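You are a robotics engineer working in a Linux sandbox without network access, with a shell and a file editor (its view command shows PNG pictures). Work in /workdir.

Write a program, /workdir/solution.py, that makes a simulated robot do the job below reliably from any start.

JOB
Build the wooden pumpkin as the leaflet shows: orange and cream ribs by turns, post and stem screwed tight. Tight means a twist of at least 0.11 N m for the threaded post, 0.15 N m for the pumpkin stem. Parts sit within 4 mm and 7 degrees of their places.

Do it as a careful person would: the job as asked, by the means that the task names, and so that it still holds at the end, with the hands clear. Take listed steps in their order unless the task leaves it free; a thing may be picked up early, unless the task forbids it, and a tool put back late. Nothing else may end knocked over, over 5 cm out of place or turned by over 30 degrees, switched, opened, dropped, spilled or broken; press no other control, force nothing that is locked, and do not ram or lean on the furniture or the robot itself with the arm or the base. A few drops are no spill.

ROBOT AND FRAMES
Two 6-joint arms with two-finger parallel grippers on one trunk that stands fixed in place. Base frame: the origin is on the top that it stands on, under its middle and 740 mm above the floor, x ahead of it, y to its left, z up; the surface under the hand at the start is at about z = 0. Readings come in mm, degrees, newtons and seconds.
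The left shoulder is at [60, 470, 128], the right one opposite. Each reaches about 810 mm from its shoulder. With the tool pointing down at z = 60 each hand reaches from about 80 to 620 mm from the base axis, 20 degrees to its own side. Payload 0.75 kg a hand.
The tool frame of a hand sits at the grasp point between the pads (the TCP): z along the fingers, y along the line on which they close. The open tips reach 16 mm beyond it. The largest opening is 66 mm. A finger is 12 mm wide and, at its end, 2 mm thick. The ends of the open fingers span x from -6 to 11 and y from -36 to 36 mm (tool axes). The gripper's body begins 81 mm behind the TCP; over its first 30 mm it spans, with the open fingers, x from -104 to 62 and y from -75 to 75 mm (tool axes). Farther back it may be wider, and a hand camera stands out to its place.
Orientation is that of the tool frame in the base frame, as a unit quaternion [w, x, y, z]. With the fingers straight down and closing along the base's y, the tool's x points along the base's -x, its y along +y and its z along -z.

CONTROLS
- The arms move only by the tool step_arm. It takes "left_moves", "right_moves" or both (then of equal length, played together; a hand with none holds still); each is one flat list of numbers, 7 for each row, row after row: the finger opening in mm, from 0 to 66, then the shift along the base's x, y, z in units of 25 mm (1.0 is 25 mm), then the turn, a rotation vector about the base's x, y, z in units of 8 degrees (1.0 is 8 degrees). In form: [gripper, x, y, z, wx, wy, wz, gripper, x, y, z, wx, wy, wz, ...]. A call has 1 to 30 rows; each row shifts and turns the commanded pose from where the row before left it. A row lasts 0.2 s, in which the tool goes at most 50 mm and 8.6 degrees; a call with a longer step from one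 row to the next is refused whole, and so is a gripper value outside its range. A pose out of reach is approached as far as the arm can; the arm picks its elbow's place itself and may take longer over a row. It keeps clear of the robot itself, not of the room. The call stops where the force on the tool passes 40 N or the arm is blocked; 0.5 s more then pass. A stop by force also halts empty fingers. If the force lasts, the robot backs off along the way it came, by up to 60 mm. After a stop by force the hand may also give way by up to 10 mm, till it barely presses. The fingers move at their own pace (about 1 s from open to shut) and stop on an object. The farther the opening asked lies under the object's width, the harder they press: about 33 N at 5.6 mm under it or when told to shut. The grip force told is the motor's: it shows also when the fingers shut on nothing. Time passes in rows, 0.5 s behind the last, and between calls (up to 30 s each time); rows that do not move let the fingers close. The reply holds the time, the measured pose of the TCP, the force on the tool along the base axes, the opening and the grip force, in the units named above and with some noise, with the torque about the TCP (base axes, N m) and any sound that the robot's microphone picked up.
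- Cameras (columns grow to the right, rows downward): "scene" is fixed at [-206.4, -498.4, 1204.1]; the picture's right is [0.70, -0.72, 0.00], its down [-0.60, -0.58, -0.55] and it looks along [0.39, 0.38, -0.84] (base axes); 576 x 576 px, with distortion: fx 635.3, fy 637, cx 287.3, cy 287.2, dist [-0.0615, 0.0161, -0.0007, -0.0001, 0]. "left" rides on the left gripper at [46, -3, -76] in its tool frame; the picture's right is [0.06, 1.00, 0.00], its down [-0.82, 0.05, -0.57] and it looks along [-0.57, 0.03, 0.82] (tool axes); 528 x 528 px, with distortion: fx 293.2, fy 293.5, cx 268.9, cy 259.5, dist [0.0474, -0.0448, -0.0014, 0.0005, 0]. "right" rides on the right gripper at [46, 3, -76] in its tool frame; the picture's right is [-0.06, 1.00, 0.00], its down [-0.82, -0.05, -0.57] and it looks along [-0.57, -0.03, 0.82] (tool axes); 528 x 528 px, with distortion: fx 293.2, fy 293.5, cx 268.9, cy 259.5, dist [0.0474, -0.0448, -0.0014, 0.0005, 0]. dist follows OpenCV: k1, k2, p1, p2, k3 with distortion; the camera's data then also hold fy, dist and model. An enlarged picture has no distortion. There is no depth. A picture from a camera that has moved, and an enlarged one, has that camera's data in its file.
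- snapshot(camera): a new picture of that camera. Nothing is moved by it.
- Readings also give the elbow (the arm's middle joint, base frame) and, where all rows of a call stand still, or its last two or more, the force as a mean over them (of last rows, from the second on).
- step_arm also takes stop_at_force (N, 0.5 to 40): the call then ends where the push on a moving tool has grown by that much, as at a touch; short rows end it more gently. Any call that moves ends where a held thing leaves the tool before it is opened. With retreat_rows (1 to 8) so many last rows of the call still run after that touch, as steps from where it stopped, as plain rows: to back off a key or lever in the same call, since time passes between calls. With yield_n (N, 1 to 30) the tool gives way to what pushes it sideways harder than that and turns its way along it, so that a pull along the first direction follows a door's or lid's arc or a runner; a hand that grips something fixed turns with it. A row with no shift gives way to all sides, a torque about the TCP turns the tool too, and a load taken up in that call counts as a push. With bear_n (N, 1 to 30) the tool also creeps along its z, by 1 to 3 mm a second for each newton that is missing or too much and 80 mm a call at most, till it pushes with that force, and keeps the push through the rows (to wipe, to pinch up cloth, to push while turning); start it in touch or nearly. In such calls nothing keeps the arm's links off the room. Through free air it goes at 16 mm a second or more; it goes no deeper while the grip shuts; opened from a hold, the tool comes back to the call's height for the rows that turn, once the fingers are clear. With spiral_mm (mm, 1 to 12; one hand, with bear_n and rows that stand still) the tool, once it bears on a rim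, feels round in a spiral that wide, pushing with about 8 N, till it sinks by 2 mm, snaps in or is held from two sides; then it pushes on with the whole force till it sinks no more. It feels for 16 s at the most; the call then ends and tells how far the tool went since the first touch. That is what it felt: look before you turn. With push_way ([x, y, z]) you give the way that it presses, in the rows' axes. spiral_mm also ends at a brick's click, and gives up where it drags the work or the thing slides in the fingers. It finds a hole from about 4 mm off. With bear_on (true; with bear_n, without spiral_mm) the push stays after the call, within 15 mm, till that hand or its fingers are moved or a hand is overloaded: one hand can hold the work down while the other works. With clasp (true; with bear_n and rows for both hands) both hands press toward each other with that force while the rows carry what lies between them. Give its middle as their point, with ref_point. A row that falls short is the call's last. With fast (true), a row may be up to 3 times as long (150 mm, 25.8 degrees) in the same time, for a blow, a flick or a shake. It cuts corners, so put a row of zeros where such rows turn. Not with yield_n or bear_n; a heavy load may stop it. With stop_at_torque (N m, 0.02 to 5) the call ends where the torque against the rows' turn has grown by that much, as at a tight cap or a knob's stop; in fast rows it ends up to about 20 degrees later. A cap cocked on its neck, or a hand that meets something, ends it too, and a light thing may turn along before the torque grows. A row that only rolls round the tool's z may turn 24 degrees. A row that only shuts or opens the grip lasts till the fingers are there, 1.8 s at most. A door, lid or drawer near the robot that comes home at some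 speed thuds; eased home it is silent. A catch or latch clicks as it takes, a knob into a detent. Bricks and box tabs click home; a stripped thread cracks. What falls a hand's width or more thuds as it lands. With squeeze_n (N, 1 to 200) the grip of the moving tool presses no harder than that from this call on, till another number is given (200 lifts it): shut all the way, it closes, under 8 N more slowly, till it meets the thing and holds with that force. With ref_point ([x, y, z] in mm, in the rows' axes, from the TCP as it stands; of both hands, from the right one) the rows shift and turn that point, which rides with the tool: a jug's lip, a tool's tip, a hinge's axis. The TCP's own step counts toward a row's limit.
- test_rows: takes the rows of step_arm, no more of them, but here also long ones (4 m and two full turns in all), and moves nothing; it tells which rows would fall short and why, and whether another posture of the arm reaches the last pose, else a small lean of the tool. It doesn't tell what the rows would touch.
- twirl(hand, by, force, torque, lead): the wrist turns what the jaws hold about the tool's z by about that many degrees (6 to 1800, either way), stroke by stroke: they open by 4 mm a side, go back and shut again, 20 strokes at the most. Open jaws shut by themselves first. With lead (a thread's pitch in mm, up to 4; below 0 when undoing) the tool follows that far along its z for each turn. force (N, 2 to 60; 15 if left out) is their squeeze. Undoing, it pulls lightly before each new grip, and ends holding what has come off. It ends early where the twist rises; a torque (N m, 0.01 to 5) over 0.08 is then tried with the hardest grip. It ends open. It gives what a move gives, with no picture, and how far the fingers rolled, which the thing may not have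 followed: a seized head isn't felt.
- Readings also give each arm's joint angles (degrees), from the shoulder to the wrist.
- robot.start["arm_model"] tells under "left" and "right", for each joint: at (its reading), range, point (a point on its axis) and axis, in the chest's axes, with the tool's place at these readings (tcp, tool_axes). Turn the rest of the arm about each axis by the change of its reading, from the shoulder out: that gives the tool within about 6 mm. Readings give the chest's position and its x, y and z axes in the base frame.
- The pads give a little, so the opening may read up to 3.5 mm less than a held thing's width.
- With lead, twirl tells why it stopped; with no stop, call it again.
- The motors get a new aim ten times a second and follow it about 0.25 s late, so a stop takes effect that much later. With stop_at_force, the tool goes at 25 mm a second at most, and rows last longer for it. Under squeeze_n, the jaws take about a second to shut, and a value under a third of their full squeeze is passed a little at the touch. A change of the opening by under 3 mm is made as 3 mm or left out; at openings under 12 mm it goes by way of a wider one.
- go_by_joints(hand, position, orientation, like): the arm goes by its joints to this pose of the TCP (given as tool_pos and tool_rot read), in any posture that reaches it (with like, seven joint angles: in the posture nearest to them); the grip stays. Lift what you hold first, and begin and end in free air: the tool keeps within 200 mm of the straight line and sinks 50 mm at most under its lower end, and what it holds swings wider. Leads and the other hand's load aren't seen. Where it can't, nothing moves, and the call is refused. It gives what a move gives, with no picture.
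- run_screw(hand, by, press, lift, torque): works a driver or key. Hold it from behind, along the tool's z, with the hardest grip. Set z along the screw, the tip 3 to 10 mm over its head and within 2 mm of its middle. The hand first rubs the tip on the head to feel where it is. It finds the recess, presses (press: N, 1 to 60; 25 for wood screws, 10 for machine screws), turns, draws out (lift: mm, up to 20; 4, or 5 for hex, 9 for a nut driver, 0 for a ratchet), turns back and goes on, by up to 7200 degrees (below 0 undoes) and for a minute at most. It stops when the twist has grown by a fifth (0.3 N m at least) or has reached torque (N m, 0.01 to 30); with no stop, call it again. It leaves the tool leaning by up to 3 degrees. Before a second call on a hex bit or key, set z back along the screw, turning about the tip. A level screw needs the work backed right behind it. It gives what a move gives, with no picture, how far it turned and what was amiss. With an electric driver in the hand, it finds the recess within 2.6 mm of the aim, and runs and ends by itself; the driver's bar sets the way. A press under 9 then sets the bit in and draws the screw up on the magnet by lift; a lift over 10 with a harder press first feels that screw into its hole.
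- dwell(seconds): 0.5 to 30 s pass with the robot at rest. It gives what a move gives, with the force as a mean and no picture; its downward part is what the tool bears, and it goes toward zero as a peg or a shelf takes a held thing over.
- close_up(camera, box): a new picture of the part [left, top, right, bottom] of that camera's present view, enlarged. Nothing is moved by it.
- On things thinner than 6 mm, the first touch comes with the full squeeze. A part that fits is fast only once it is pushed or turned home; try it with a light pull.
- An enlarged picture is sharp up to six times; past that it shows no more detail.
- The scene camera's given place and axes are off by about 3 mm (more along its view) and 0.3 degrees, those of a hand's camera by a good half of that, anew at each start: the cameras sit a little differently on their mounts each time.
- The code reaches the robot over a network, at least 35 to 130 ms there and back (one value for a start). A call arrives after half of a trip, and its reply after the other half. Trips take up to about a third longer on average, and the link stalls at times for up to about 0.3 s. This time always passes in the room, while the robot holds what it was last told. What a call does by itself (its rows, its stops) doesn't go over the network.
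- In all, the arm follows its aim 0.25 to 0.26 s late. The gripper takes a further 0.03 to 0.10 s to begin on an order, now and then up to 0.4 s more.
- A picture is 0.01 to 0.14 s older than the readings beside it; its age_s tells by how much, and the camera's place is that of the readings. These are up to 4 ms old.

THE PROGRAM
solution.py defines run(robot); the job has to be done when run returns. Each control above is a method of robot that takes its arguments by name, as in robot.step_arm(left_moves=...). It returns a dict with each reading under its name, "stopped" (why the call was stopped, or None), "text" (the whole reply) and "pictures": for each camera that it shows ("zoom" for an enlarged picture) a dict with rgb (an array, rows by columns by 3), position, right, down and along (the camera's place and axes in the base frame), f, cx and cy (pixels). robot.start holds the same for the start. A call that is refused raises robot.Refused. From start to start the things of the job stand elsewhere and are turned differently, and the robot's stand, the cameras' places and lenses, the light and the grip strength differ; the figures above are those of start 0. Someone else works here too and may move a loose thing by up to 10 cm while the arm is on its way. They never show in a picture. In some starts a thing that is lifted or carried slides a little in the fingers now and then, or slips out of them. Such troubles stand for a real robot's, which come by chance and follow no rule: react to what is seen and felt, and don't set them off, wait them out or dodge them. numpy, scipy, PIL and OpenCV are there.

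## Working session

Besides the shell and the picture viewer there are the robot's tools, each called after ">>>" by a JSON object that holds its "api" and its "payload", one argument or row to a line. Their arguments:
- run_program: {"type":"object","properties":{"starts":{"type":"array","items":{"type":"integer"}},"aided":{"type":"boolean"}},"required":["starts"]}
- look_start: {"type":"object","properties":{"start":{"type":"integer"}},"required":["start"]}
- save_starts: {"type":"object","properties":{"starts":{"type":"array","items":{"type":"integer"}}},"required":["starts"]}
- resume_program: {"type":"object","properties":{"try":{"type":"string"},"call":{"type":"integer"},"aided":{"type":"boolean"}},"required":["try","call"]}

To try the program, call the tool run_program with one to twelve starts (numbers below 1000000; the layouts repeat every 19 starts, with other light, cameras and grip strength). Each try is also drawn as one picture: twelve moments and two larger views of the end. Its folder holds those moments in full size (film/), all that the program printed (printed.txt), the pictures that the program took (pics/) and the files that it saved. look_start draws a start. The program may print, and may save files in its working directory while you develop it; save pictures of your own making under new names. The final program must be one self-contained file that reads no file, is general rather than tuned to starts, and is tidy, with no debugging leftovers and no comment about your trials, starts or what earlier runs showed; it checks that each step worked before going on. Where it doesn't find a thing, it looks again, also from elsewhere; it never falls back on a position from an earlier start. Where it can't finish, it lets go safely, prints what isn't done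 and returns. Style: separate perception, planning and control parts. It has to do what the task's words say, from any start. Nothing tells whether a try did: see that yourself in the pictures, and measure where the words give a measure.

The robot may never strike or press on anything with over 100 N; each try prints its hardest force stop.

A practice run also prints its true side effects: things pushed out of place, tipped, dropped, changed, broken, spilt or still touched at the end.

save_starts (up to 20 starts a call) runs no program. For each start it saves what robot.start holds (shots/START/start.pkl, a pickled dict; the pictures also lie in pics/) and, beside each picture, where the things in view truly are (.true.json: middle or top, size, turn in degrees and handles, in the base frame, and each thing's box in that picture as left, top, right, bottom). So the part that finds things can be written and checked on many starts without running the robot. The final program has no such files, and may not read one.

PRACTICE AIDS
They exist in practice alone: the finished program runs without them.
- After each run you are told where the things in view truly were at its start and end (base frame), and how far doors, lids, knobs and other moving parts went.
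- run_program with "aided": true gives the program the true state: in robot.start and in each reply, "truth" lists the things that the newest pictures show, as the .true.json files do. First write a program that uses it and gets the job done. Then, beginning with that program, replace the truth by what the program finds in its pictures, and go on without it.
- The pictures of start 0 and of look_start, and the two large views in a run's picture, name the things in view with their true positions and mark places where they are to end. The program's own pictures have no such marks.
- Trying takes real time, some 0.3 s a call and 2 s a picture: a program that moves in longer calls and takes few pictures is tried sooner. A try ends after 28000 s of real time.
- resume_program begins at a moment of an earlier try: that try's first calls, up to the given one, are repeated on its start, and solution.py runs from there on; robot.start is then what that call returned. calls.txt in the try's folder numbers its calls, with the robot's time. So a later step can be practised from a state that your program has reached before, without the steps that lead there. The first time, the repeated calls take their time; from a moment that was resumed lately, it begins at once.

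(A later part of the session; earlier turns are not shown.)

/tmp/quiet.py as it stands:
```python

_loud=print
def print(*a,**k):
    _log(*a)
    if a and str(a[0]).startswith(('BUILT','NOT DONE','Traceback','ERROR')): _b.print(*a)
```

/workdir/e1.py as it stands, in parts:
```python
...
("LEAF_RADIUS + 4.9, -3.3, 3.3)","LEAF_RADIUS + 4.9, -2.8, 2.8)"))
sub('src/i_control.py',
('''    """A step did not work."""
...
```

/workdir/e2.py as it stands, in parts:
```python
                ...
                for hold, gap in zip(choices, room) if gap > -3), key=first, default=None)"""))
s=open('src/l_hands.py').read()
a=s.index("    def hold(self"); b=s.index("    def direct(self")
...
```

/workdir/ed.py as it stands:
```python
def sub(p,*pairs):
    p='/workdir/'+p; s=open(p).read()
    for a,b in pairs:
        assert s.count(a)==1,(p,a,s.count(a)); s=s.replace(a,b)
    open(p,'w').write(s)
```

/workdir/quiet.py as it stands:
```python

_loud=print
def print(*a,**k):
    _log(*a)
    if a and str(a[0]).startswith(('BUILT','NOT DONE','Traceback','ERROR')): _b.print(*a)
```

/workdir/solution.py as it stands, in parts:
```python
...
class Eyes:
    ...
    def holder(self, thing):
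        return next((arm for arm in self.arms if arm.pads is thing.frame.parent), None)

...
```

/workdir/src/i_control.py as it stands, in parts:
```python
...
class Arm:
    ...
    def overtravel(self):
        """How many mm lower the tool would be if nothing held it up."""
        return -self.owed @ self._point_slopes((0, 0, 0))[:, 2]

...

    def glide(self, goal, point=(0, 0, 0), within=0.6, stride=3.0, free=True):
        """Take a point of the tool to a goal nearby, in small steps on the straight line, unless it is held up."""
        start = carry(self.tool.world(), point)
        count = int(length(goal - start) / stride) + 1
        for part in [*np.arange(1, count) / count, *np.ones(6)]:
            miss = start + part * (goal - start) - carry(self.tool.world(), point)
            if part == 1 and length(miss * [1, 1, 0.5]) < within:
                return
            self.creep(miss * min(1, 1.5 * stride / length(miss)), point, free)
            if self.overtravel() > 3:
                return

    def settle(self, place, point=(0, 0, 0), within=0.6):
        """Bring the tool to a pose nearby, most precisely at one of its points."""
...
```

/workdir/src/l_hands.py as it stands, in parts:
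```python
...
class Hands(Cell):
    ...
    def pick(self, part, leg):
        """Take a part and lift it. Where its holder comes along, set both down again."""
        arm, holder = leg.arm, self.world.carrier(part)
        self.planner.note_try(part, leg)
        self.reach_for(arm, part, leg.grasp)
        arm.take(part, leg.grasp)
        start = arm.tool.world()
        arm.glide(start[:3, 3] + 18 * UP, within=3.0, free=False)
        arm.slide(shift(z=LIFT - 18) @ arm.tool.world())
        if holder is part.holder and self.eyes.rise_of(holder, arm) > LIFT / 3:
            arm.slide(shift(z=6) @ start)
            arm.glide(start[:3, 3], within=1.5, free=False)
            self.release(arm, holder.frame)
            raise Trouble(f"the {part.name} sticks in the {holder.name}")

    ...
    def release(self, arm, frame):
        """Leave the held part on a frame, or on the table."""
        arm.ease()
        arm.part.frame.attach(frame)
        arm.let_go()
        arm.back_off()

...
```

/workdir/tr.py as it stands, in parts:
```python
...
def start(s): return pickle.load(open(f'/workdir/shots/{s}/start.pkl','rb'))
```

```bash
cd /workdir; cat src/j_eyes.py src/k_cell.py
```

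```text
# =====================================================================================
# Perception: keeping the world in line with what the cameras show
# =====================================================================================

class Camera:
    """The scene camera, or the one on an arm."""

    def __init__(self, robot, name, arm=None):
        picture = robot.start["pictures"][name]
        self.robot, self.name = robot, name
        self.frame = arm.eye if arm else Frame(picture_pose(picture))
        self.lens = View(picture, self.frame, np.zeros(3) if arm else None)

    def faces(self, point):
        return self.lens.contains(self.lens.project(point))

    def view(self, points=None, margin=12.0):
        """A new picture: the whole one, or an enlarged one of these points."""
        if points is None:
            picture = self.robot.snapshot(camera=self.name)["pictures"][self.name]
        else:
            size = self.lens.size[0]
            pixels = np.clip(self.lens.project(points), 0, size)
            half = np.ptp(pixels, axis=0).max() / 2 + margin * self.lens.scale(points.mean(0))
            half = np.clip(half, size / 12, size / 2 - 1)
            middle = np.clip((pixels.min(0) + pixels.max(0)) / 2, half, size - half)
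            box = np.r_[middle - half, middle + half].tolist()
            picture = self.robot.close_up(camera=self.name, box=box)["pictures"]["zoom"]
        return View(picture, self.frame, self.lens.table_colour)


class Eyes:
    """Finds things and measures their poses, and with them those of the hands."""
    HAND_SLACK = (1.5, 1.5, 1.5, 0.5, 0.5, 0.5)
    SCENE_SLACK = (0.5, 0.5, 2, 0.1, 0.1, 0.05)
    RANGE_SLACK = (0, 0, 10, 0, 0, 0)
    PAD_SLACK = (3, 1, 3, 1, 4, 1)
    SEATED_SLACK = (0.3, 0.3, 0.5, 1, 1, 1)
    SCREW_SLACK = (0.3, 0.3, 1, 0.3, 0.3, 0)
    LOOSE_SLACK = (4, 4, 4, 5, 5, 5)
    HANGING_SLACK = (3, 3, 12, 6, 6, 3)
    TABLE = (330, 0), (330, 560)

    def __init__(self, robot, world, arms):
        self.world, self.arms = world, arms
        self.scene = Camera(robot, "scene")
        self.cameras = {arm: Camera(robot, arm.side, arm) for arm in arms}

    def balls(self):
        return np.concatenate([arm.balls() for arm in self.arms])

    def blockers(self):
        return Blockers(self.world.bodies(), self.balls())

    def holder(self, thing):
        return next((arm for arm in self.arms if arm.pads is thing.frame.parent), None)

    def fit(self, views, things, reach=4.0, loose=()):
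        """Fit things to the views. If the first is free to turn and its slots do not show, search for them."""
        fit, thing = self.fit_edges(views, things, reach, loose), things[0]
        free = thing in loose or len(things) == 1 and not self.holder(thing)
        shown, fitted = fit.support(thing.body, rims=True), [frame.local for frame in fit.frames]
        if free and thing.kind.slots and shown < 0.6:
            thing.frame.put(slots_found(views, self.blockers(), thing.world(), *thing.kind.slots))
            turned = self.fit_edges(views, things, 3, loose)
            if turned.support(thing.body, rims=True) > shown + 0.1:
                turned.starts = fit.starts
                return turned
            self.restore(fit.frames, fitted)
        return fit

    def fit_edges(self, views, things, reach, loose):
        """Fit things, the hands that hold or see them and the scene camera to the views."""
        slacks = {}
        for thing in things:
            holder = self.holder(thing)
            if holder:
                slacks.update({holder.pads: self.PAD_SLACK, holder.tool: self.HAND_SLACK})
            elif thing in loose or thing.askew and thing.frame.parent is None:
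                slacks[thing.frame] = self.LOOSE_SLACK * np.array([1, 1, 1, 1, 1, not thing.kind.threaded])
            elif thing.frame.parent:
                seat = self.world.mounted.get(thing, thing.home)
                thing.frame.local = seat @ from_twist(0.8 * to_twist(inverse(seat) @ thing.frame.local))
                slacks[thing.frame] = self.SCREW_SLACK if thing.kind.threaded else self.SEATED_SLACK
            else:
                steep = np.abs(thing.world()[2, :3]) > 0.9
                slacks[thing.frame] = np.r_[reach * ~steep, 2 * reach * steep]
        for view in views:
            if view.frame.parent:
                slacks[view.frame.parent] = self.HAND_SLACK
            elif len(views) > 1:
                slacks[view.frame] = self.SCENE_SLACK
            elif self.world.base in things:
                slacks[view.frame] = self.RANGE_SLACK
        fit = Fit(views, [body for thing in things for body in thing.bodies], slacks, self.blockers(), reach)
        for arm in self.arms:
            arm.keep_fit()
        return fit

    def restore(self, frames, places):
        for frame, place in zip(frames, places):
            frame.local = place
        for arm in self.arms:
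            arm.keep_fit()

    def undo(self, fit):
        self.restore(fit.frames, fit.starts)

    def searcher(self, view, thing, floors=()):
        """A search for a thing, with what it bears, where the view shows nothing else that is known.

        It may lie on the bodies `floors`, so these count only where they show their own colour.
        """
        group = self.world.group(thing)
        others = self.world.bodies(without=group)
        taken = view.covered([body for body in others if body.material and body not in floors])
        for body in set(floors) & set(others):
            taken |= view.covered([body]) & (view.mask(body.material) > 0.15 * view.mask(thing.body.material))
        return Search(view, thing.frame, [member.body for member in group], view.covered(others, self.balls()), taken)

    def search(self, view, thing, area):
        """Scores and poses of a thing on the table, best first."""
        search, rests = self.searcher(view, thing), thing.kind.rests
        if len(self.world.group(thing)) > 1:
            rests = spun(rests[0], 12)
        found = search.on_ground(rests, area)
        sides_up = {tuple(place[2].round(1)): place for _, place in found[::-1]}
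        places = distinct([place for _, place in found[:5]] + list(sides_up.values()))
        steps = [search.step / 2, search.step / 2, 0, 0, 0, 6 * (len(rests) > 1)]
        return ranked(polish([search], place, steps, pose(place[:3, :3].T)) for place in places) or [(0.0, None)]

    def search_askew(self, views, part, area):
        """Scores and poses of a part that leans on something or has dropped straight down, best first."""
        floors = [thing.body for thing in (self.world.base, *self.world.holders)]
        searches, middle = [self.searcher(view, part, floors) for view in views], part.body.shape.middle
        rated = [(np.mean([search.rate(place[None], 0.6 * search.step) for search in searches]), place)
                 for _, place in in_the_air(searches, area)[:500]]
        places = [place for _, place in ranked(rated)[:24]] + [shift(z=-drop) @ part.world() for drop in (0, 15, 30)]
        steps = [0.7 * searches[0].step] * 3 + [8, 8, 8 * (not part.kind.threaded)]
        return ranked(polish(searches, place, steps, shift(*middle)) for place in places)

    def search_on_base(self, part):
        """Scores and poses, best first, of a part that lies on the base and has its colour."""
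        base = self.world.base
        if part.material != base.material or base in self.world.missing:
            return []
        view = self.scene.view(base.points(), margin=50)
        search = EdgeSearch(view, part.frame, [part.body], view.covered(balls=self.balls()))
        found = search.on_ground([shift(z=BASE_TOP) @ rest for rest in part.kind.rests],
                                 (base.world()[:2, 3], (170, 170)))
        return ranked(polish([search], place, (2, 2, 0, 0, 0, 3), pose(place[:3, :3].T, part.body.shape.middle))
                      for score, place in found[:6] if score > 0.6)

    def in_sight(self, thing):
        """Whether the scene camera should see most of a thing and what it bears."""
        group = self.world.group(thing)
        points = np.concatenate([thinned(member.points(), 20) for member in group])
        blockers = Blockers(self.world.bodies(without=group), self.balls())
        return blockers.hide(points, self.scene.lens.eye()).mean() < 0.3

    def absent(self, thing):
        """The parts on a thing that the scene camera should see and does not."""
        group = self.world.group(thing)
        fit = self.fit([self.scene.view(np.concatenate([member.points() for member in group]))], group)
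        return [part for part in group[1:] if self.in_sight(part) and fit.support(part.body) < 0.25]

    def measure(self, views, thing):
        """Fit a thing that stands free, with what it bears, to some views. Tells how well it shows, up to 1."""
        group = self.world.group(thing)
        fit = self.fit(views, group, reach=9)
        rims = [fit.support(thing.body, rims=True)] if thing.kind.slots and len(group) == 1 else []
        return np.mean([fit.support(*member.bodies) for member in group] + rims) * self.world.rests(thing)

    def confirm(self, cameras, thing, places, least=0.45):
        """Put a thing at the best of some poses close together and tell how well it shows; 0 if under `least`."""
        group, results = self.world.group(thing), []
        frames = [member.frame for member in group] + [self.scene.frame] + [arm.tool for arm in self.arms]
        starts = [frame.local for frame in frames]
        thing.frame.put(places[0])
        points = np.concatenate([member.points() for member in group])
        views = [camera.view(points, margin=25) for camera in cameras]
        for place in places:
            thing.frame.put(place)
            results.append((self.measure(views, thing) - tilt(place) / 3000, [frame.local for frame in frames]))
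            self.restore(frames, starts)
        support, found = max(results, key=first)
        if support < least:
            return 0.0
        self.restore(frames, found)
        return support

    def confirm_best(self, cameras, thing, found, least=0.45):
        """Confirm a thing at the best of the poses that a search has found, or at a good one beside it."""
        best, middle = found[0][0], thing.body.shape.middle
        if best < 0.2:
            return 0.0
        places = [place for score, place in found
                  if score > 0.7 * best and length(carry(place, middle) - carry(found[0][1], middle)) < 30]
        places = distinct([place @ flip for place in places[:6] for flip in thing.kind.flips])
        return self.confirm(cameras, thing, places, least)

    def shows_at(self, camera, part, onto, place):
        """Put a stray part at a place on another thing if it shows there; say whether it does."""
        carrier, last = self.world.carrier(onto), part.world()
        if carrier in self.world.missing:
            return False
        part.frame.parent, part.frame.local = onto.frame, place
        fit = self.fit([camera.view(np.r_[part.points(), onto.points()])], self.world.group(carrier))
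        shows = fit.support(part.body) > 0.55
        if not shows:
            self.undo(fit)
            part.frame.parent, part.frame.local = None, last
        return shows

    def spot(self, camera, view, thing, area):
        """Put a thing where it shows in an area, and say whether that is sure.

        Only a hand's camera sees a part askew, or is trusted where it shows poorly.
        """
        thing.askew = False
        cameras = list(dict.fromkeys([camera, self.scene]))
        support = self.confirm_best(cameras, thing, self.search(view, thing, area))
        if support < 0.7 and thing.kind.grasps:
            if camera is self.scene:
                return False
            thing.askew = True
            found = self.search_on_base(thing) or self.search_askew([view, self.scene.view()], thing, area)
            thing.askew = bool(self.confirm_best(cameras, thing, found, max(support + 0.05, 0.55)))
        return support > 0 or thing.askew

    def find(self, camera, area=TABLE):
        """Look for the missing things in one picture; first the large ones, and those that show best."""
        view, missing = camera.view(), self.world.missing
        scores = {thing: self.search(view, thing, area)[0][0] + thing.body.shape.radius / 200 for thing in missing}
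        for thing in sorted(missing, key=lambda thing: (bool(thing.kind.grasps), bool(thing.holder), -scores[thing])):
            missing.remove(thing)
            at_home = thing.holder and self.shows_at(camera, thing, thing.holder, thing.home)
            if not (at_home or self.spot(camera, view, thing, area)):
                missing.append(thing)

    def note_leaflet(self):
        view = self.scene.view()
        outline = find_leaflet(view, view.covered(balls=self.balls()))
        if outline is not None:
            self.world.place_leaflet(outline)

    def sight_base(self, arm):
        """Calibrate an arm by where the base shows its camera to be; say whether the base shows."""
        camera, base = self.cameras[arm], self.world.base
        view = camera.view()
        if not camera.lens.table_colour.any():
            view.table_colour = camera.lens.table_colour = view.find_table_colour()
        view.frame = Frame(arm.eye.world())
        search = Search(view, base.frame, [base.body], view.covered(balls=self.balls()))
        _, place = polish([search], base.world(), (16, 16, 0, 0, 0, 0))
        place = slots_found([view], Blockers(), place, *BASE_KIND.slots)
        view.frame.put(base.world() @ inverse(place) @ view.frame.world())
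        blockers = Blockers(self.world.bodies(), placed(self.balls(), view.frame.world() @ inverse(arm.eye.world())))
        for reach in (10, 3):
            fit = Fit([view], base.bodies, {view.frame: (25, 25, 25, 6, 6, 6)}, blockers, reach)
        if min(fit.support(base.body), fit.support(base.body, rims=True)) < 0.55:
            return False
        arm.calibration.learn(arm.read, view.frame.world(), np.linalg.inv(fit.information))
        arm.refresh()
        return True

    def aim_scene(self):
        """Correct the scene camera by the base; say whether the base still shows where it was."""
        base = self.world.base
        view = self.scene.view(base.points(), margin=30)
        fit = Fit([view], base.bodies, {view.frame: (3, 3, 5, 0.3, 0.3, 0.3)}, self.blockers(), reach=12)
        shows = max(fit.support(base.body), fit.support(base.body, rims=True)) > 0.5
        if not shows:
            self.undo(fit)
        return shows

    def look_at(self, arm, part):
        """Measure a part, and what it stands in, from the arm's camera; say whether it shows where it should."""
        carrier = self.world.carrier(part)
        things, points = self.world.group(carrier), np.r_[part.points(), carrier.points()]
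        views = [camera.view(points) for camera in [self.cameras[arm]] + [self.scene] * carrier.askew]
        for reach in (4, 9):
            fit = self.fit(views, things, reach)
            if fit.support(part.body, view=views[0]) > 0.55 - 0.01 * reach:
                return True
            self.undo(fit)
        return False

    def rise_of(self, holder, arm):
        """How far a holder shows to have come up with the part lifted from it. It may hang at any slant."""
        stood, results = holder.world(), []
        points = np.r_[holder.points(), holder.points() + LIFT * UP]
        views = [camera.view(points) for camera in (self.scene, self.cameras[arm])]
        slacks = {holder.frame: self.HANGING_SLACK, arm.tool: self.HAND_SLACK}
        for height in (0, LIFT / 2, LIFT):
            holder.frame.put(shift(z=height) @ stood)
            fit = Fit(views, [holder.body], slacks, self.blockers(), reach=12)
            results.append((fit.support(holder.body), ((holder.world() - stood) @ arm.part.home)[2, 3]))
            self.undo(fit)
        holder.frame.put(stood)
        return max(results, key=first)[1]

    def gauge(self, part, onto, target, loose=()):
        """Measure a part against the thing that takes it, near the point `target`, with all the cameras."""
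        things = list(dict.fromkeys([part, *self.world.group(self.world.carrier(onto))]))
        points = np.r_[part.points(), target + 45 * np.r_[np.eye(3)[:2], -np.eye(3)[:2]]]
        views = [camera.view(points) for camera in (self.scene, *self.cameras.values()) if camera.faces(target)]
        fit = self.fit(views, things, 5, loose)
        if self.holder(part) and fit.support(part.body) < 0.8:
            for place in self.search_in_hand(views, part):
                support, fitted = fit.support(part.body), [frame.local for frame in fit.frames]
                if support > 0.85:
                    break
                self.holder(part).pads.put(place @ inverse(part.frame.local))
                slipped = self.fit(views, things, 5)
                if slipped.support(part.body) > support + 0.02:
                    slipped.starts, fit = fit.starts, slipped
                else:
                    self.restore(fit.frames, fitted)
        return fit

    def search_in_hand(self, views, part):
        """The likeliest poses, best first, of a held part that may have slid and turned between the pads."""
        behind = [thing.body for thing in self.world.things if thing is not part]
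        searches = [self.searcher(view, part, behind) for view in views]
        searches += [EdgeSearch(view, part.frame, [part.body], view.covered(balls=self.balls())) for view in views]
        slides = self.holder(part).pads.world() @ [shift(x, 0, z) for x, z, _ in ground_spots((0, 0), (24, 24), 3)]
        step, found = 250 / length(carry(part.frame.local, part.kind.points)).max(), []
        for angle in np.arange(-80, 81, step):
            places = slides @ turn(y=angle) @ part.frame.local
            scores = np.mean([search.rate(places, 3.0) for search in searches], 0)
            found += [(scores[k], places[k]) for k in np.argsort(-scores)[:3]]
        found = ranked(polish(searches, place, (2, 0, 2, 0, step / 2, 0), inverse(part.frame.local), rounds=2)
                       for place in distinct([place for _, place in ranked(found)[:40]])[:8])
        return distinct([place for _, place in found])[:5]
# =====================================================================================
# Control: the two arms among the things
# =====================================================================================

def from_above(ways):
    return ways[:, 2] ** 4


def from_side(ways):
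    return length(ways[:, :2])


class Cell:
    """Moves the arms clear of all things and of each other, and takes them where they can see."""
    LOOKOUTS = [(x, y * side) for x, y in ((230, 130), (430, 130), (430, 380), (210, 330)) for side in (1, -1)]

    def __init__(self, robot):
        self.arms = [Arm(robot, side) for side in ("left", "right")]
        self.world = World([arm.chain.shoulder for arm in self.arms])
        self.eyes = Eyes(robot, self.world, self.arms)
        self.parks = {arm: parking_postures(arm.chain, self.eyes.scene.lens.eye()) for arm in self.arms}
        self.random = np.random.default_rng(0)

    def other(self, arm):
        return self.arms[1 - self.arms.index(arm)]

    @staticmethod
    def nearest(arms, point):
        return min(arms, key=lambda arm: length(arm.chain.shoulder[:2] - point[:2]))

    def space(self, arm, others=None):
        load = carry(arm.in_hand(), arm.part.kind.points) if arm.part else np.zeros((0, 3))
        return Space(arm.chain, arm.gap, self.world.bodies(without=[arm.part]),
                     self.other(arm).balls() if others is None else others, load)

    def go(self, arm, goal):
        """Take an arm to a posture if there is a clear way; say whether there is."""
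        space = self.space(arm)
        if space.clearance(arm.joints)[0] > Space.MARGIN:
            arm.fall_in_step()
        if travel_length(goal - arm.joints) < 15:
            return True
        path = space.path(arm.joints, goal, self.random)
        if path is not None:
            arm.fix = np.eye(4)
            arm.follow(path, space.clearance(path))
        return path is not None

    def park(self, arm, choice=0):
        """Take an arm up and out to its side; with a load it stays over the table."""
        goals = np.roll(self.parks[arm], -choice, 0)
        if arm.part:
            goals[:, 0] = -15 * arm.chain.outward
        if not any(self.go(arm, goal) for goal in goals):
            raise Trouble(f"the {arm.side} arm finds no clear way")

    def travel(self, arm, goal):
        """Take an arm to a posture. The other one, if it is empty, makes way."""
        other = self.other(arm)
        if other.part or gaps(arm_balls(arm.chain, goal, arm.gap), other.balls()) > Space.MARGIN:
            if self.go(arm, goal):
                return
        if not other.part:
            self.park(other)
            if self.go(arm, goal):
                return
        raise Trouble(f"the {arm.side} arm finds no clear way")

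    def vantages(self, arm, points, near, others=None, facing=None, distances=(180, 230, 300)):
        """Postures from which the arm's camera sees the points, best first.

        They should be `near` a posture, clear of the balls `others`, and look a way that `facing` rates highly.
        """
        target, mount = points.mean(0), arm.calibration.mount
        joints, tools = viewpoints(arm.chain, mount, target, distances, (20, 35, 50, 65, 80))
        room = self.space(arm, others).clearance(joints) if len(joints) else np.zeros(0)
        joints, eyes = joints[room > 25], (tools @ mount)[room > 25, :3, 3]
        blockers = Blockers(self.world.bodies(), self.other(arm).balls())
        shown = np.array([1 - blockers.hide(points, eye).mean() for eye in eyes])
        scores = shown * (230 / length(eyes - target)) ** 0.5
        if facing is not None:
            scores *= 0.3 + facing(unit(target - eyes))
        return joints[np.argsort(travel_length(joints - near) / 4000 + strain(arm.chain, joints) / 30 - scores)]

    def look_toward(self, arm, points, **wishes):
        """Take an empty hand to its best vantage on some points; say whether it has one."""
        vantages = self.vantages(arm, points, arm.joints, **wishes)
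        if len(vantages):
            arm.grip(OPEN)
            self.travel(arm, vantages[0])
        return len(vantages) > 0

    def survey(self):
        """Find the things on the table, and learn how the arms and cameras truly stand."""
        for arm in self.arms:
            self.park(arm)
        self.eyes.note_leaflet()
        self.search_by_scene()
        if self.world.base in self.world.missing:
            raise Trouble("the base is not to be seen")
        for arm in self.arms:
            self.calibrate(arm)
        if not self.eyes.aim_scene():
            raise Trouble("the base is not where it was")
        self.take_stock()

    def calibrate(self, arm, wanted=6):
        """Look at the base in postures that differ much."""
        base = self.world.base
        joints, tools = viewpoints(arm.chain, arm.calibration.mount, base.world()[:3, 3], (240, 290),
                                   (45, 60, 75), (-60, 0, 60))
        good = (self.space(arm).clearance(joints) > 35) & (arm.chain.room(joints) > 8)
        joints, steepness = joints[good], -(tools @ arm.calibration.mount)[good, 2, 2]
        merits, apart = steepness - length(joints[:, 3:]) / 1000, np.full(len(joints), np.inf)
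        arm.calibration.sightings.clear()
        for _ in range(2 * wanted):
            goal = joints[np.argmax(merits)]
            self.travel(arm, goal)
            if self.eyes.sight_base(arm) and len(arm.calibration.sightings) == wanted:
                return self.park(arm)
            merits = apart = np.minimum(apart, length((joints - goal) * [2, 2, 2, 1, 1.5, 0.6]))
        raise Trouble(f"the {arm.side} hand's camera does not show the base")

    def take_stock(self):
        """See that the things on the table are still where they were, and look for those that are not.

        A stray part is too small for the scene camera to tell how it lies, so a hand's camera has to see it too.
        """
        world, eyes = self.world, self.eyes
        for thing in world.standing():
            if thing not in world.missing and not thing.askew and eyes.in_sight(thing):
                if not eyes.confirm([eyes.scene], thing, [thing.world()]):
                    world.lose(thing)
        strays = [thing for thing in world.missing if thing.kind.grasps]
        self.search_by_scene()
        for part in set(strays) & set(world.standing()):
            world.lose(part)
        self.search_by_hands()
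        self.search_by_scene()

    def search_by_scene(self):
        """Look for missing things with the scene camera, and with the arms out of its way in several postures."""
        for choice in range(3):
            if self.world.missing:
                for arm in self.arms:
                    self.park(arm, choice)
                self.eyes.find(self.eyes.scene)

    def search_by_hands(self):
        """Look for missing things from above: where they were last seen, and then all over the table."""
        free = [arm for arm in self.arms if not arm.part]
        for middle in [thing.world()[:2, 3] for thing in self.world.missing] + self.LOOKOUTS:
            if self.world.missing and free:
                arm = self.nearest(free, middle)
                for joints in self.lookouts(arm, middle)[:1]:
                    arm.grip(OPEN)
                    self.travel(arm, joints)
                    self.eyes.find(self.eyes.cameras[arm], (middle, (190, 190)))

    def lookouts(self, arm, middle):
        """Good postures, in a chance order, for looking at a part of the table along with the scene camera."""
        spots, eye = ground_spots(middle, (60, 60), 30) + 50 * UP, self.eyes.scene.lens.eye()
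        joints = self.vantages(arm, spots, arm.joints, distances=(300, 360),
                               facing=lambda ways: length(np.cross(ways, unit(spots[0] - eye))) * -ways[:, 2])
        hidden = [Blockers(balls=arm_balls(arm.chain, posture, OPEN)).hide(spots, eye).mean() for posture in joints]
        return joints[np.argsort(hidden + np.arange(len(joints)) / 60 + 0.15 * self.random.random(len(joints)))]
```

```bash
cd /workdir; python3 - <<'E'
from ed import sub
sub('src/i_control.py',
('''    def glide(self, goal, point=(0, 0, 0), within=0.6, stride=3.0, free=True):
        """Take a point of the tool to a goal nearby, in small steps on the straight line, unless it is held up."""''',
'''    def glide(self, goal, point=(0, 0, 0), within=0.6, stride=3.0, free=True, overtravel=3.0):
        """Take a point of the tool to a goal nearby, in small steps on the straight line, unless it is held up."""'''),
('''            if self.overtravel() > 3:
                return

    def settle''','''            if self.overtravel() > overtravel:
                return

    def settle'''))
sub('src/l_hands.py',
('''            arm.glide(start[:3, 3], within=1.5, free=False)
            self.release(arm, holder.frame)''','''            arm.glide(start[:3, 3], within=1.0, free=False, overtravel=9.0)
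            self.release(arm, holder.frame)'''))
E
cat mk.sh; ./mk.sh src/[a-y]_*.py dbg.py quiet.py x22.py; wc -l solution.py; cat runs/079_start2001/printed.txt | cut -c1-200 | head -40
```

```text
#!/bin/bash
# build an experiment: library files + script
cat "$@" > /workdir/solution.py
2827 solution.py
NOT DONE: the post, orange rib 1, orange rib 2, orange rib 3, orange rib 4, cream rib 1, cream rib 2, cream rib 3, cream rib 4, the crown, the stem, lining up the crown, leaf 1, leaf 2, the last look
```

>>> {"api": "run_program", "payload": {
  "starts": [2001,2008,2003,2006],
  "aided": true
}}

```text
start 2001: the program ran to its end; ended at 1837 s after 1449 calls; force stops 0; side effects: none; picture: runs/080_start2001/film.png
truly, at the start (base frame, mm): round pumpkin base middle [229.0, -83.0, 19.0], turned -93.0 degrees; orange rib middle [371.0, 407.0, 78.0], turned -157.0 degrees; cream rib middle [406.0, 326.0, 78.0], turned -157.0 degrees; orange rib middle [389.0, 367.0, 78.0], turned -157.0 degrees; cream rib middle [441.0, -277.0, 78.0], turned -141.0 degrees; orange rib middle [414.0, -243.0, 78.0], turned -141.0 degrees; cream rib middle [424.0, 286.0, 78.0], turned -157.0 degrees; orange rib middle [469.0, -311.0, 78.0], turned -141.0 degrees; cream rib middle [497.0, -345.0, 78.0], turned -141.0 degrees; green crown middle [233.0, 145.0, 11.0], turned -88.0 degrees; wooden leaf middle [236.0, -332.0, 43.0], turned -149.0 degrees; threaded post middle [435.0, 243.0, 81.0], turned 113.0 degrees; pumpkin stem middle [245.0, -214.0, 22.0], turned 88.0 degrees; long rib rack middle [400.0, 324.0, 11.0], turned -67.0 degrees; leaf block middle [245.0, -301.0, 11.0], turned -59.0 degrees; short rib rack middle [450.0, -298.0, 11.0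], turned -51.0 degrees
truly, at the end (base frame, mm): round pumpkin base middle [229.0, -83.0, 19.0], turned -93.0 degrees; orange rib middle [180.0, -123.0, 80.0], turned -138.0 degrees; cream rib middle [226.0, -146.0, 80.0], turned -93.0 degrees; orange rib middle [276.0, -40.0, 80.0], turned 42.0 degrees; cream rib middle [293.0, -86.0, 80.0], turned -3.0 degrees; orange rib middle [271.0, -130.0, 80.0], turned -48.0 degrees; cream rib middle [233.0, -19.0, 80.0], turned 87.0 degrees; orange rib middle [187.0, -36.0, 80.0], turned 132.0 degrees; cream rib middle [166.0, -79.0, 80.0], turned 177.0 degrees; green crown middle [229.0, -83.0, 153.0], turned -47.0 degrees; wooden leaf middle [258.0, -117.0, 184.0], turned -47.0 degrees; wooden leaf middle [199.0, -51.0, 184.0], turned 133.0 degrees; threaded post middle [229.0, -83.0, 99.0], turned 62.0 degrees; pumpkin stem middle [229.0, -83.0, 186.0], turned 69.0 degrees; turkey wing middle [267.0, 820.0, 27.0], turned -180.0 degrees; long rib rack middle [404.0, 313.0, 11.0], turned -68.0 degrees
BUILT

start 2008: the program ran to its end; ended at 1811 s after 1459 calls; force stops 0; side effects: none; picture: runs/080_start2008/film.png
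truly, at the start (base frame, mm): round pumpkin base middle [215.0, -22.0, 19.0], turned -99.0 degrees; orange rib middle [389.0, 449.0, 78.0], turned -155.0 degrees; cream rib middle [427.0, 369.0, 78.0], turned -155.0 degrees; orange rib middle [408.0, 409.0, 78.0], turned -155.0 degrees; cream rib middle [478.0, -256.0, 78.0], turned -152.0 degrees; orange rib middle [457.0, -217.0, 78.0], turned -152.0 degrees; cream rib middle [446.0, 329.0, 78.0], turned -155.0 degrees; orange rib middle [499.0, -295.0, 78.0], turned -152.0 degrees; cream rib middle [519.0, -334.0, 78.0], turned -152.0 degrees; green crown middle [372.0, 173.0, 11.0], turned -118.0 degrees; wooden leaf middle [138.0, -204.0, 43.0], turned -174.0 degrees; wooden leaf middle [143.0, -247.0, 43.0], turned -174.0 degrees; threaded post middle [458.0, 287.0, 81.0], turned 115.0 degrees; pumpkin stem middle [371.0, -104.0, 22.0], turned 93.0 degrees; short rib rack middle [482.0, -279.0, 11.0], turned -62.0 degrees; long rib rack middle [421.0, 366.0, 11.0], turned -65.0 degrees
truly, at the end (base frame, mm): round pumpkin base middle [219.0, -28.0, 19.0], turned -103.0 degrees; orange rib middle [271.0, 7.0, 80.0], turned 32.0 degrees; cream rib middle [157.0, -14.0, 80.0], turned 166.0 degrees; orange rib middle [185.0, 26.0, 80.0], turned 122.0 degrees; cream rib middle [204.0, -90.0, 80.0], turned -103.0 degrees; orange rib middle [252.0, -82.0, 80.0], turned -59.0 degrees; cream rib middle [233.0, 33.0, 80.0], turned 77.0 degrees; orange rib middle [165.0, -61.0, 80.0], turned -149.0 degrees; cream rib middle [280.0, -43.0, 80.0], turned -14.0 degrees; green crown middle [219.0, -28.0, 153.0], turned -59.0 degrees; wooden leaf middle [196.0, 10.0, 184.0], turned 121.0 degrees; wooden leaf middle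 [241.0, -66.0, 184.0], turned -59.0 degrees; threaded post middle [219.0, -28.0, 99.0], turned -9.0 degrees; pumpkin stem middle [219.0, -28.0, 186.0], turned 47.0 degrees; leaf pane middle [280.0, -889.0, 66.0], turned 0.0 degrees; leaf pane middle [280.0, -937.0, 66.0], turned 0.0 degrees
BUILT

start 2003: the program ran to its end; ended at 1722 s after 1372 calls; force stops 0; side effects: none; picture: runs/080_start2003/film.png
truly, at the start (base frame, mm): round pumpkin base middle [234.0, -21.0, 19.0], turned -101.0 degrees; orange rib middle [495.0, 357.0, 78.0], turned 141.0 degrees; cream rib middle [439.0, 289.0, 78.0], turned 141.0 degrees; orange rib middle [467.0, 323.0, 78.0], turned 141.0 degrees; cream rib middle [458.0, -331.0, 78.0], turned 152.0 degrees; orange rib middle [479.0, -292.0, 78.0], turned 152.0 degrees; cream rib middle [411.0, 255.0, 78.0], turned 141.0 degrees; orange rib middle [437.0, -370.0, 78.0], turned 152.0 degrees; cream rib middle [417.0, -409.0, 78.0], turned 152.0 degrees; green crown middle [257.0, 188.0, 11.0], turned -102.0 degrees; wooden leaf middle [217.0, -286.0, 43.0], turned -165.0 degrees; wooden leaf middle [229.0, -328.0, 43.0], turned -165.0 degrees; threaded post middle [378.0, 225.0, 81.0], turned 51.0 degrees; pumpkin stem middle [228.0, -178.0, 22.0], turned 64.0 degrees; short rib rack middle [442.0, -347.0, 11.0], turned -118.0 degrees; long rib rack middle [434.0, 293.0, 11.0], turned -129.0 degrees
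truly, at the end (base frame, mm): round pumpkin base middle [234.0, -21.0, 19.0], turned -101.0 degrees; orange rib middle [246.0, 41.0, 80.0], turned 79.0 degrees; cream rib middle [198.0, 32.0, 80.0], turned 124.0 degrees; orange rib middle [171.0, -9.0, 80.0], turned 169.0 degrees; cream rib middle [269.0, -74.0, 80.0], turned -56.0 degrees; orange rib middle [221.0, -83.0, 80.0], turned -101.0 degrees; cream rib middle [286.0, 14.0, 80.0], turned 34.0 degrees; orange rib middle [296.0, -33.0, 80.0], turned -11.0 degrees; cream rib middle [181.0, -56.0, 80.0], turned -147.0 degrees; green crown middle [234.0, -21.0, 153.0], turned 171.0 degrees; wooden leaf middle [277.0, -28.0, 184.0], turned -9.0 degrees; wooden leaf middle [190.0, -14.0, 184.0], turned 171.0 degrees; threaded post middle [234.0, -21.0, 99.0], turned 153.0 degrees; pumpkin stem middle [234.0, -21.0, 186.0], turned 70.0 degrees; leaf pane middle [280.0, -939.0, 66.0], turned 0.0 degrees; leaf pane middle [280.0, -987.0, 66.0], turned 0.0 degrees
BUILT

start 2006: the program ran to its end; ended at 1922 s after 1495 calls; force stops 0; side effects: none; picture: runs/080_start2006/film.png
truly, at the start (base frame, mm): round pumpkin base middle [252.0, -4.0, 19.0], turned -76.0 degrees; orange rib middle [429.0, 399.0, 78.0], turned 176.0 degrees; cream rib middle [423.0, 312.0, 78.0], turned 176.0 degrees; orange rib middle [426.0, 356.0, 78.0], turned 176.0 degrees; cream rib middle [560.0, -272.0, 78.0], turned -179.0 degrees; orange rib middle [560.0, -228.0, 78.0], turned -179.0 degrees; cream rib middle [419.0, 268.0, 78.0], turned 176.0 degrees; orange rib middle [561.0, -316.0, 78.0], turned -179.0 degrees; cream rib middle [562.0, -360.0, 78.0], turned -179.0 degrees; green crown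 middle [255.0, 207.0, 11.0], turned -126.0 degrees; wooden leaf middle [340.0, -223.0, 43.0], turned 177.0 degrees; wooden leaf middle [338.0, -267.0, 43.0], turned 177.0 degrees; threaded post middle [410.0, 224.0, 81.0], turned 86.0 degrees; pumpkin stem middle [256.0, -161.0, 22.0], turned 83.0 degrees; long rib rack middle [416.0, 312.0, 11.0], turned -94.0 degrees; leaf block middle [362.0, -246.0, 11.0], turned -93.0 degrees
truly, at the end (base frame, mm): round pumpkin base middle [252.0, -4.0, 19.0], turned -75.0 degrees; orange rib middle [197.0, 28.0, 80.0], turned 150.0 degrees; cream rib middle [236.0, 57.0, 80.0], turned 105.0 degrees; orange rib middle [284.0, 50.0, 80.0], turned 59.0 degrees; cream rib middle [268.0, -66.0, 80.0], turned -75.0 degrees; orange rib middle [306.0, -36.0, 80.0], turned -30.0 degrees; cream rib middle [313.0, 11.0, 80.0], turned 15.0 degrees; orange rib middle [220.0, -59.0, 80.0], turned -121.0 degrees; cream rib middle [191.0, -20.0, 80.0], turned -165.0 degrees; green crown middle [251.0, -4.0, 153.0], turned 149.0 degrees; wooden leaf middle [289.0, -27.0, 184.0], turned -31.0 degrees; wooden leaf middle [213.0, 19.0, 184.0], turned 149.0 degrees; threaded post middle [252.0, -4.0, 99.0], turned 175.0 degrees; pumpkin stem middle [252.0, -4.0, 186.0], turned 62.0 degrees; leaf pane middle [330.0, -889.0, 66.0], turned 0.0 degrees; leaf pane middle [330.0, -937.0, 66.0], turned 0.0 degrees
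BUILT
```

```bash
cd /workdir && cat src/*.py > solution.py && awk 'length>120' solution.py; python3 lint.py solution.py; python3 -m py_compile solution.py && cp solution.py old/final_v4.py && rm -rf old/src_v4 && cp -r src old/src_v4; md5sum solution.py; wc -l solution.py; grep -n "truth\|open(\|pickle\|_D\." solution.py; head -40 solution.py
```

```text
unused run 2639
undefined set()
b221af213bbeb566fc60edd25b72fb0d  solution.py
2648 solution.py
"""Builds the wooden pumpkin with two arms: the post, the ribs by turns, the crown, the stem and the leaves.

Perception fits models of the kit's parts to the edges in the pictures, and so also learns how the arms truly stand.
Planning chooses arms, grasps, viewpoints and clear paths. Control makes the moves and feels the parts home.
Each step is checked with the cameras, and is tried again from a fresh look at the table where it has not worked.
"""

import copy
import heapq
import itertools
from collections import Counter, namedtuple
from functools import partial

import cv2
import numpy as np
from scipy.ndimage import maximum_filter, minimum_filter1d, uniform_filter
from scipy.optimize import least_squares, linear_sum_assignment
from scipy.spatial.transform import Rotation

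# =====================================================================================
# Rigid motions. A pose is a 4 x 4 matrix; lengths are in mm, angles in degrees.
# =====================================================================================

DEG = np.pi / 180
UP = np.array([0.0, 0.0, 1.0])
TWIST_UNITS = np.array([1, 1, 1, DEG, DEG, DEG])


def pose(rotation=np.eye(3), place=(0, 0, 0)):
    result = np.eye(4)
    result[:3, :3] = rotation
    result[:3, 3] = place
    return result


def shift(x=0.0, y=0.0, z=0.0):
    return pose(place=(x, y, z))


def turn(x=0.0, y=0.0, z=0.0):
```

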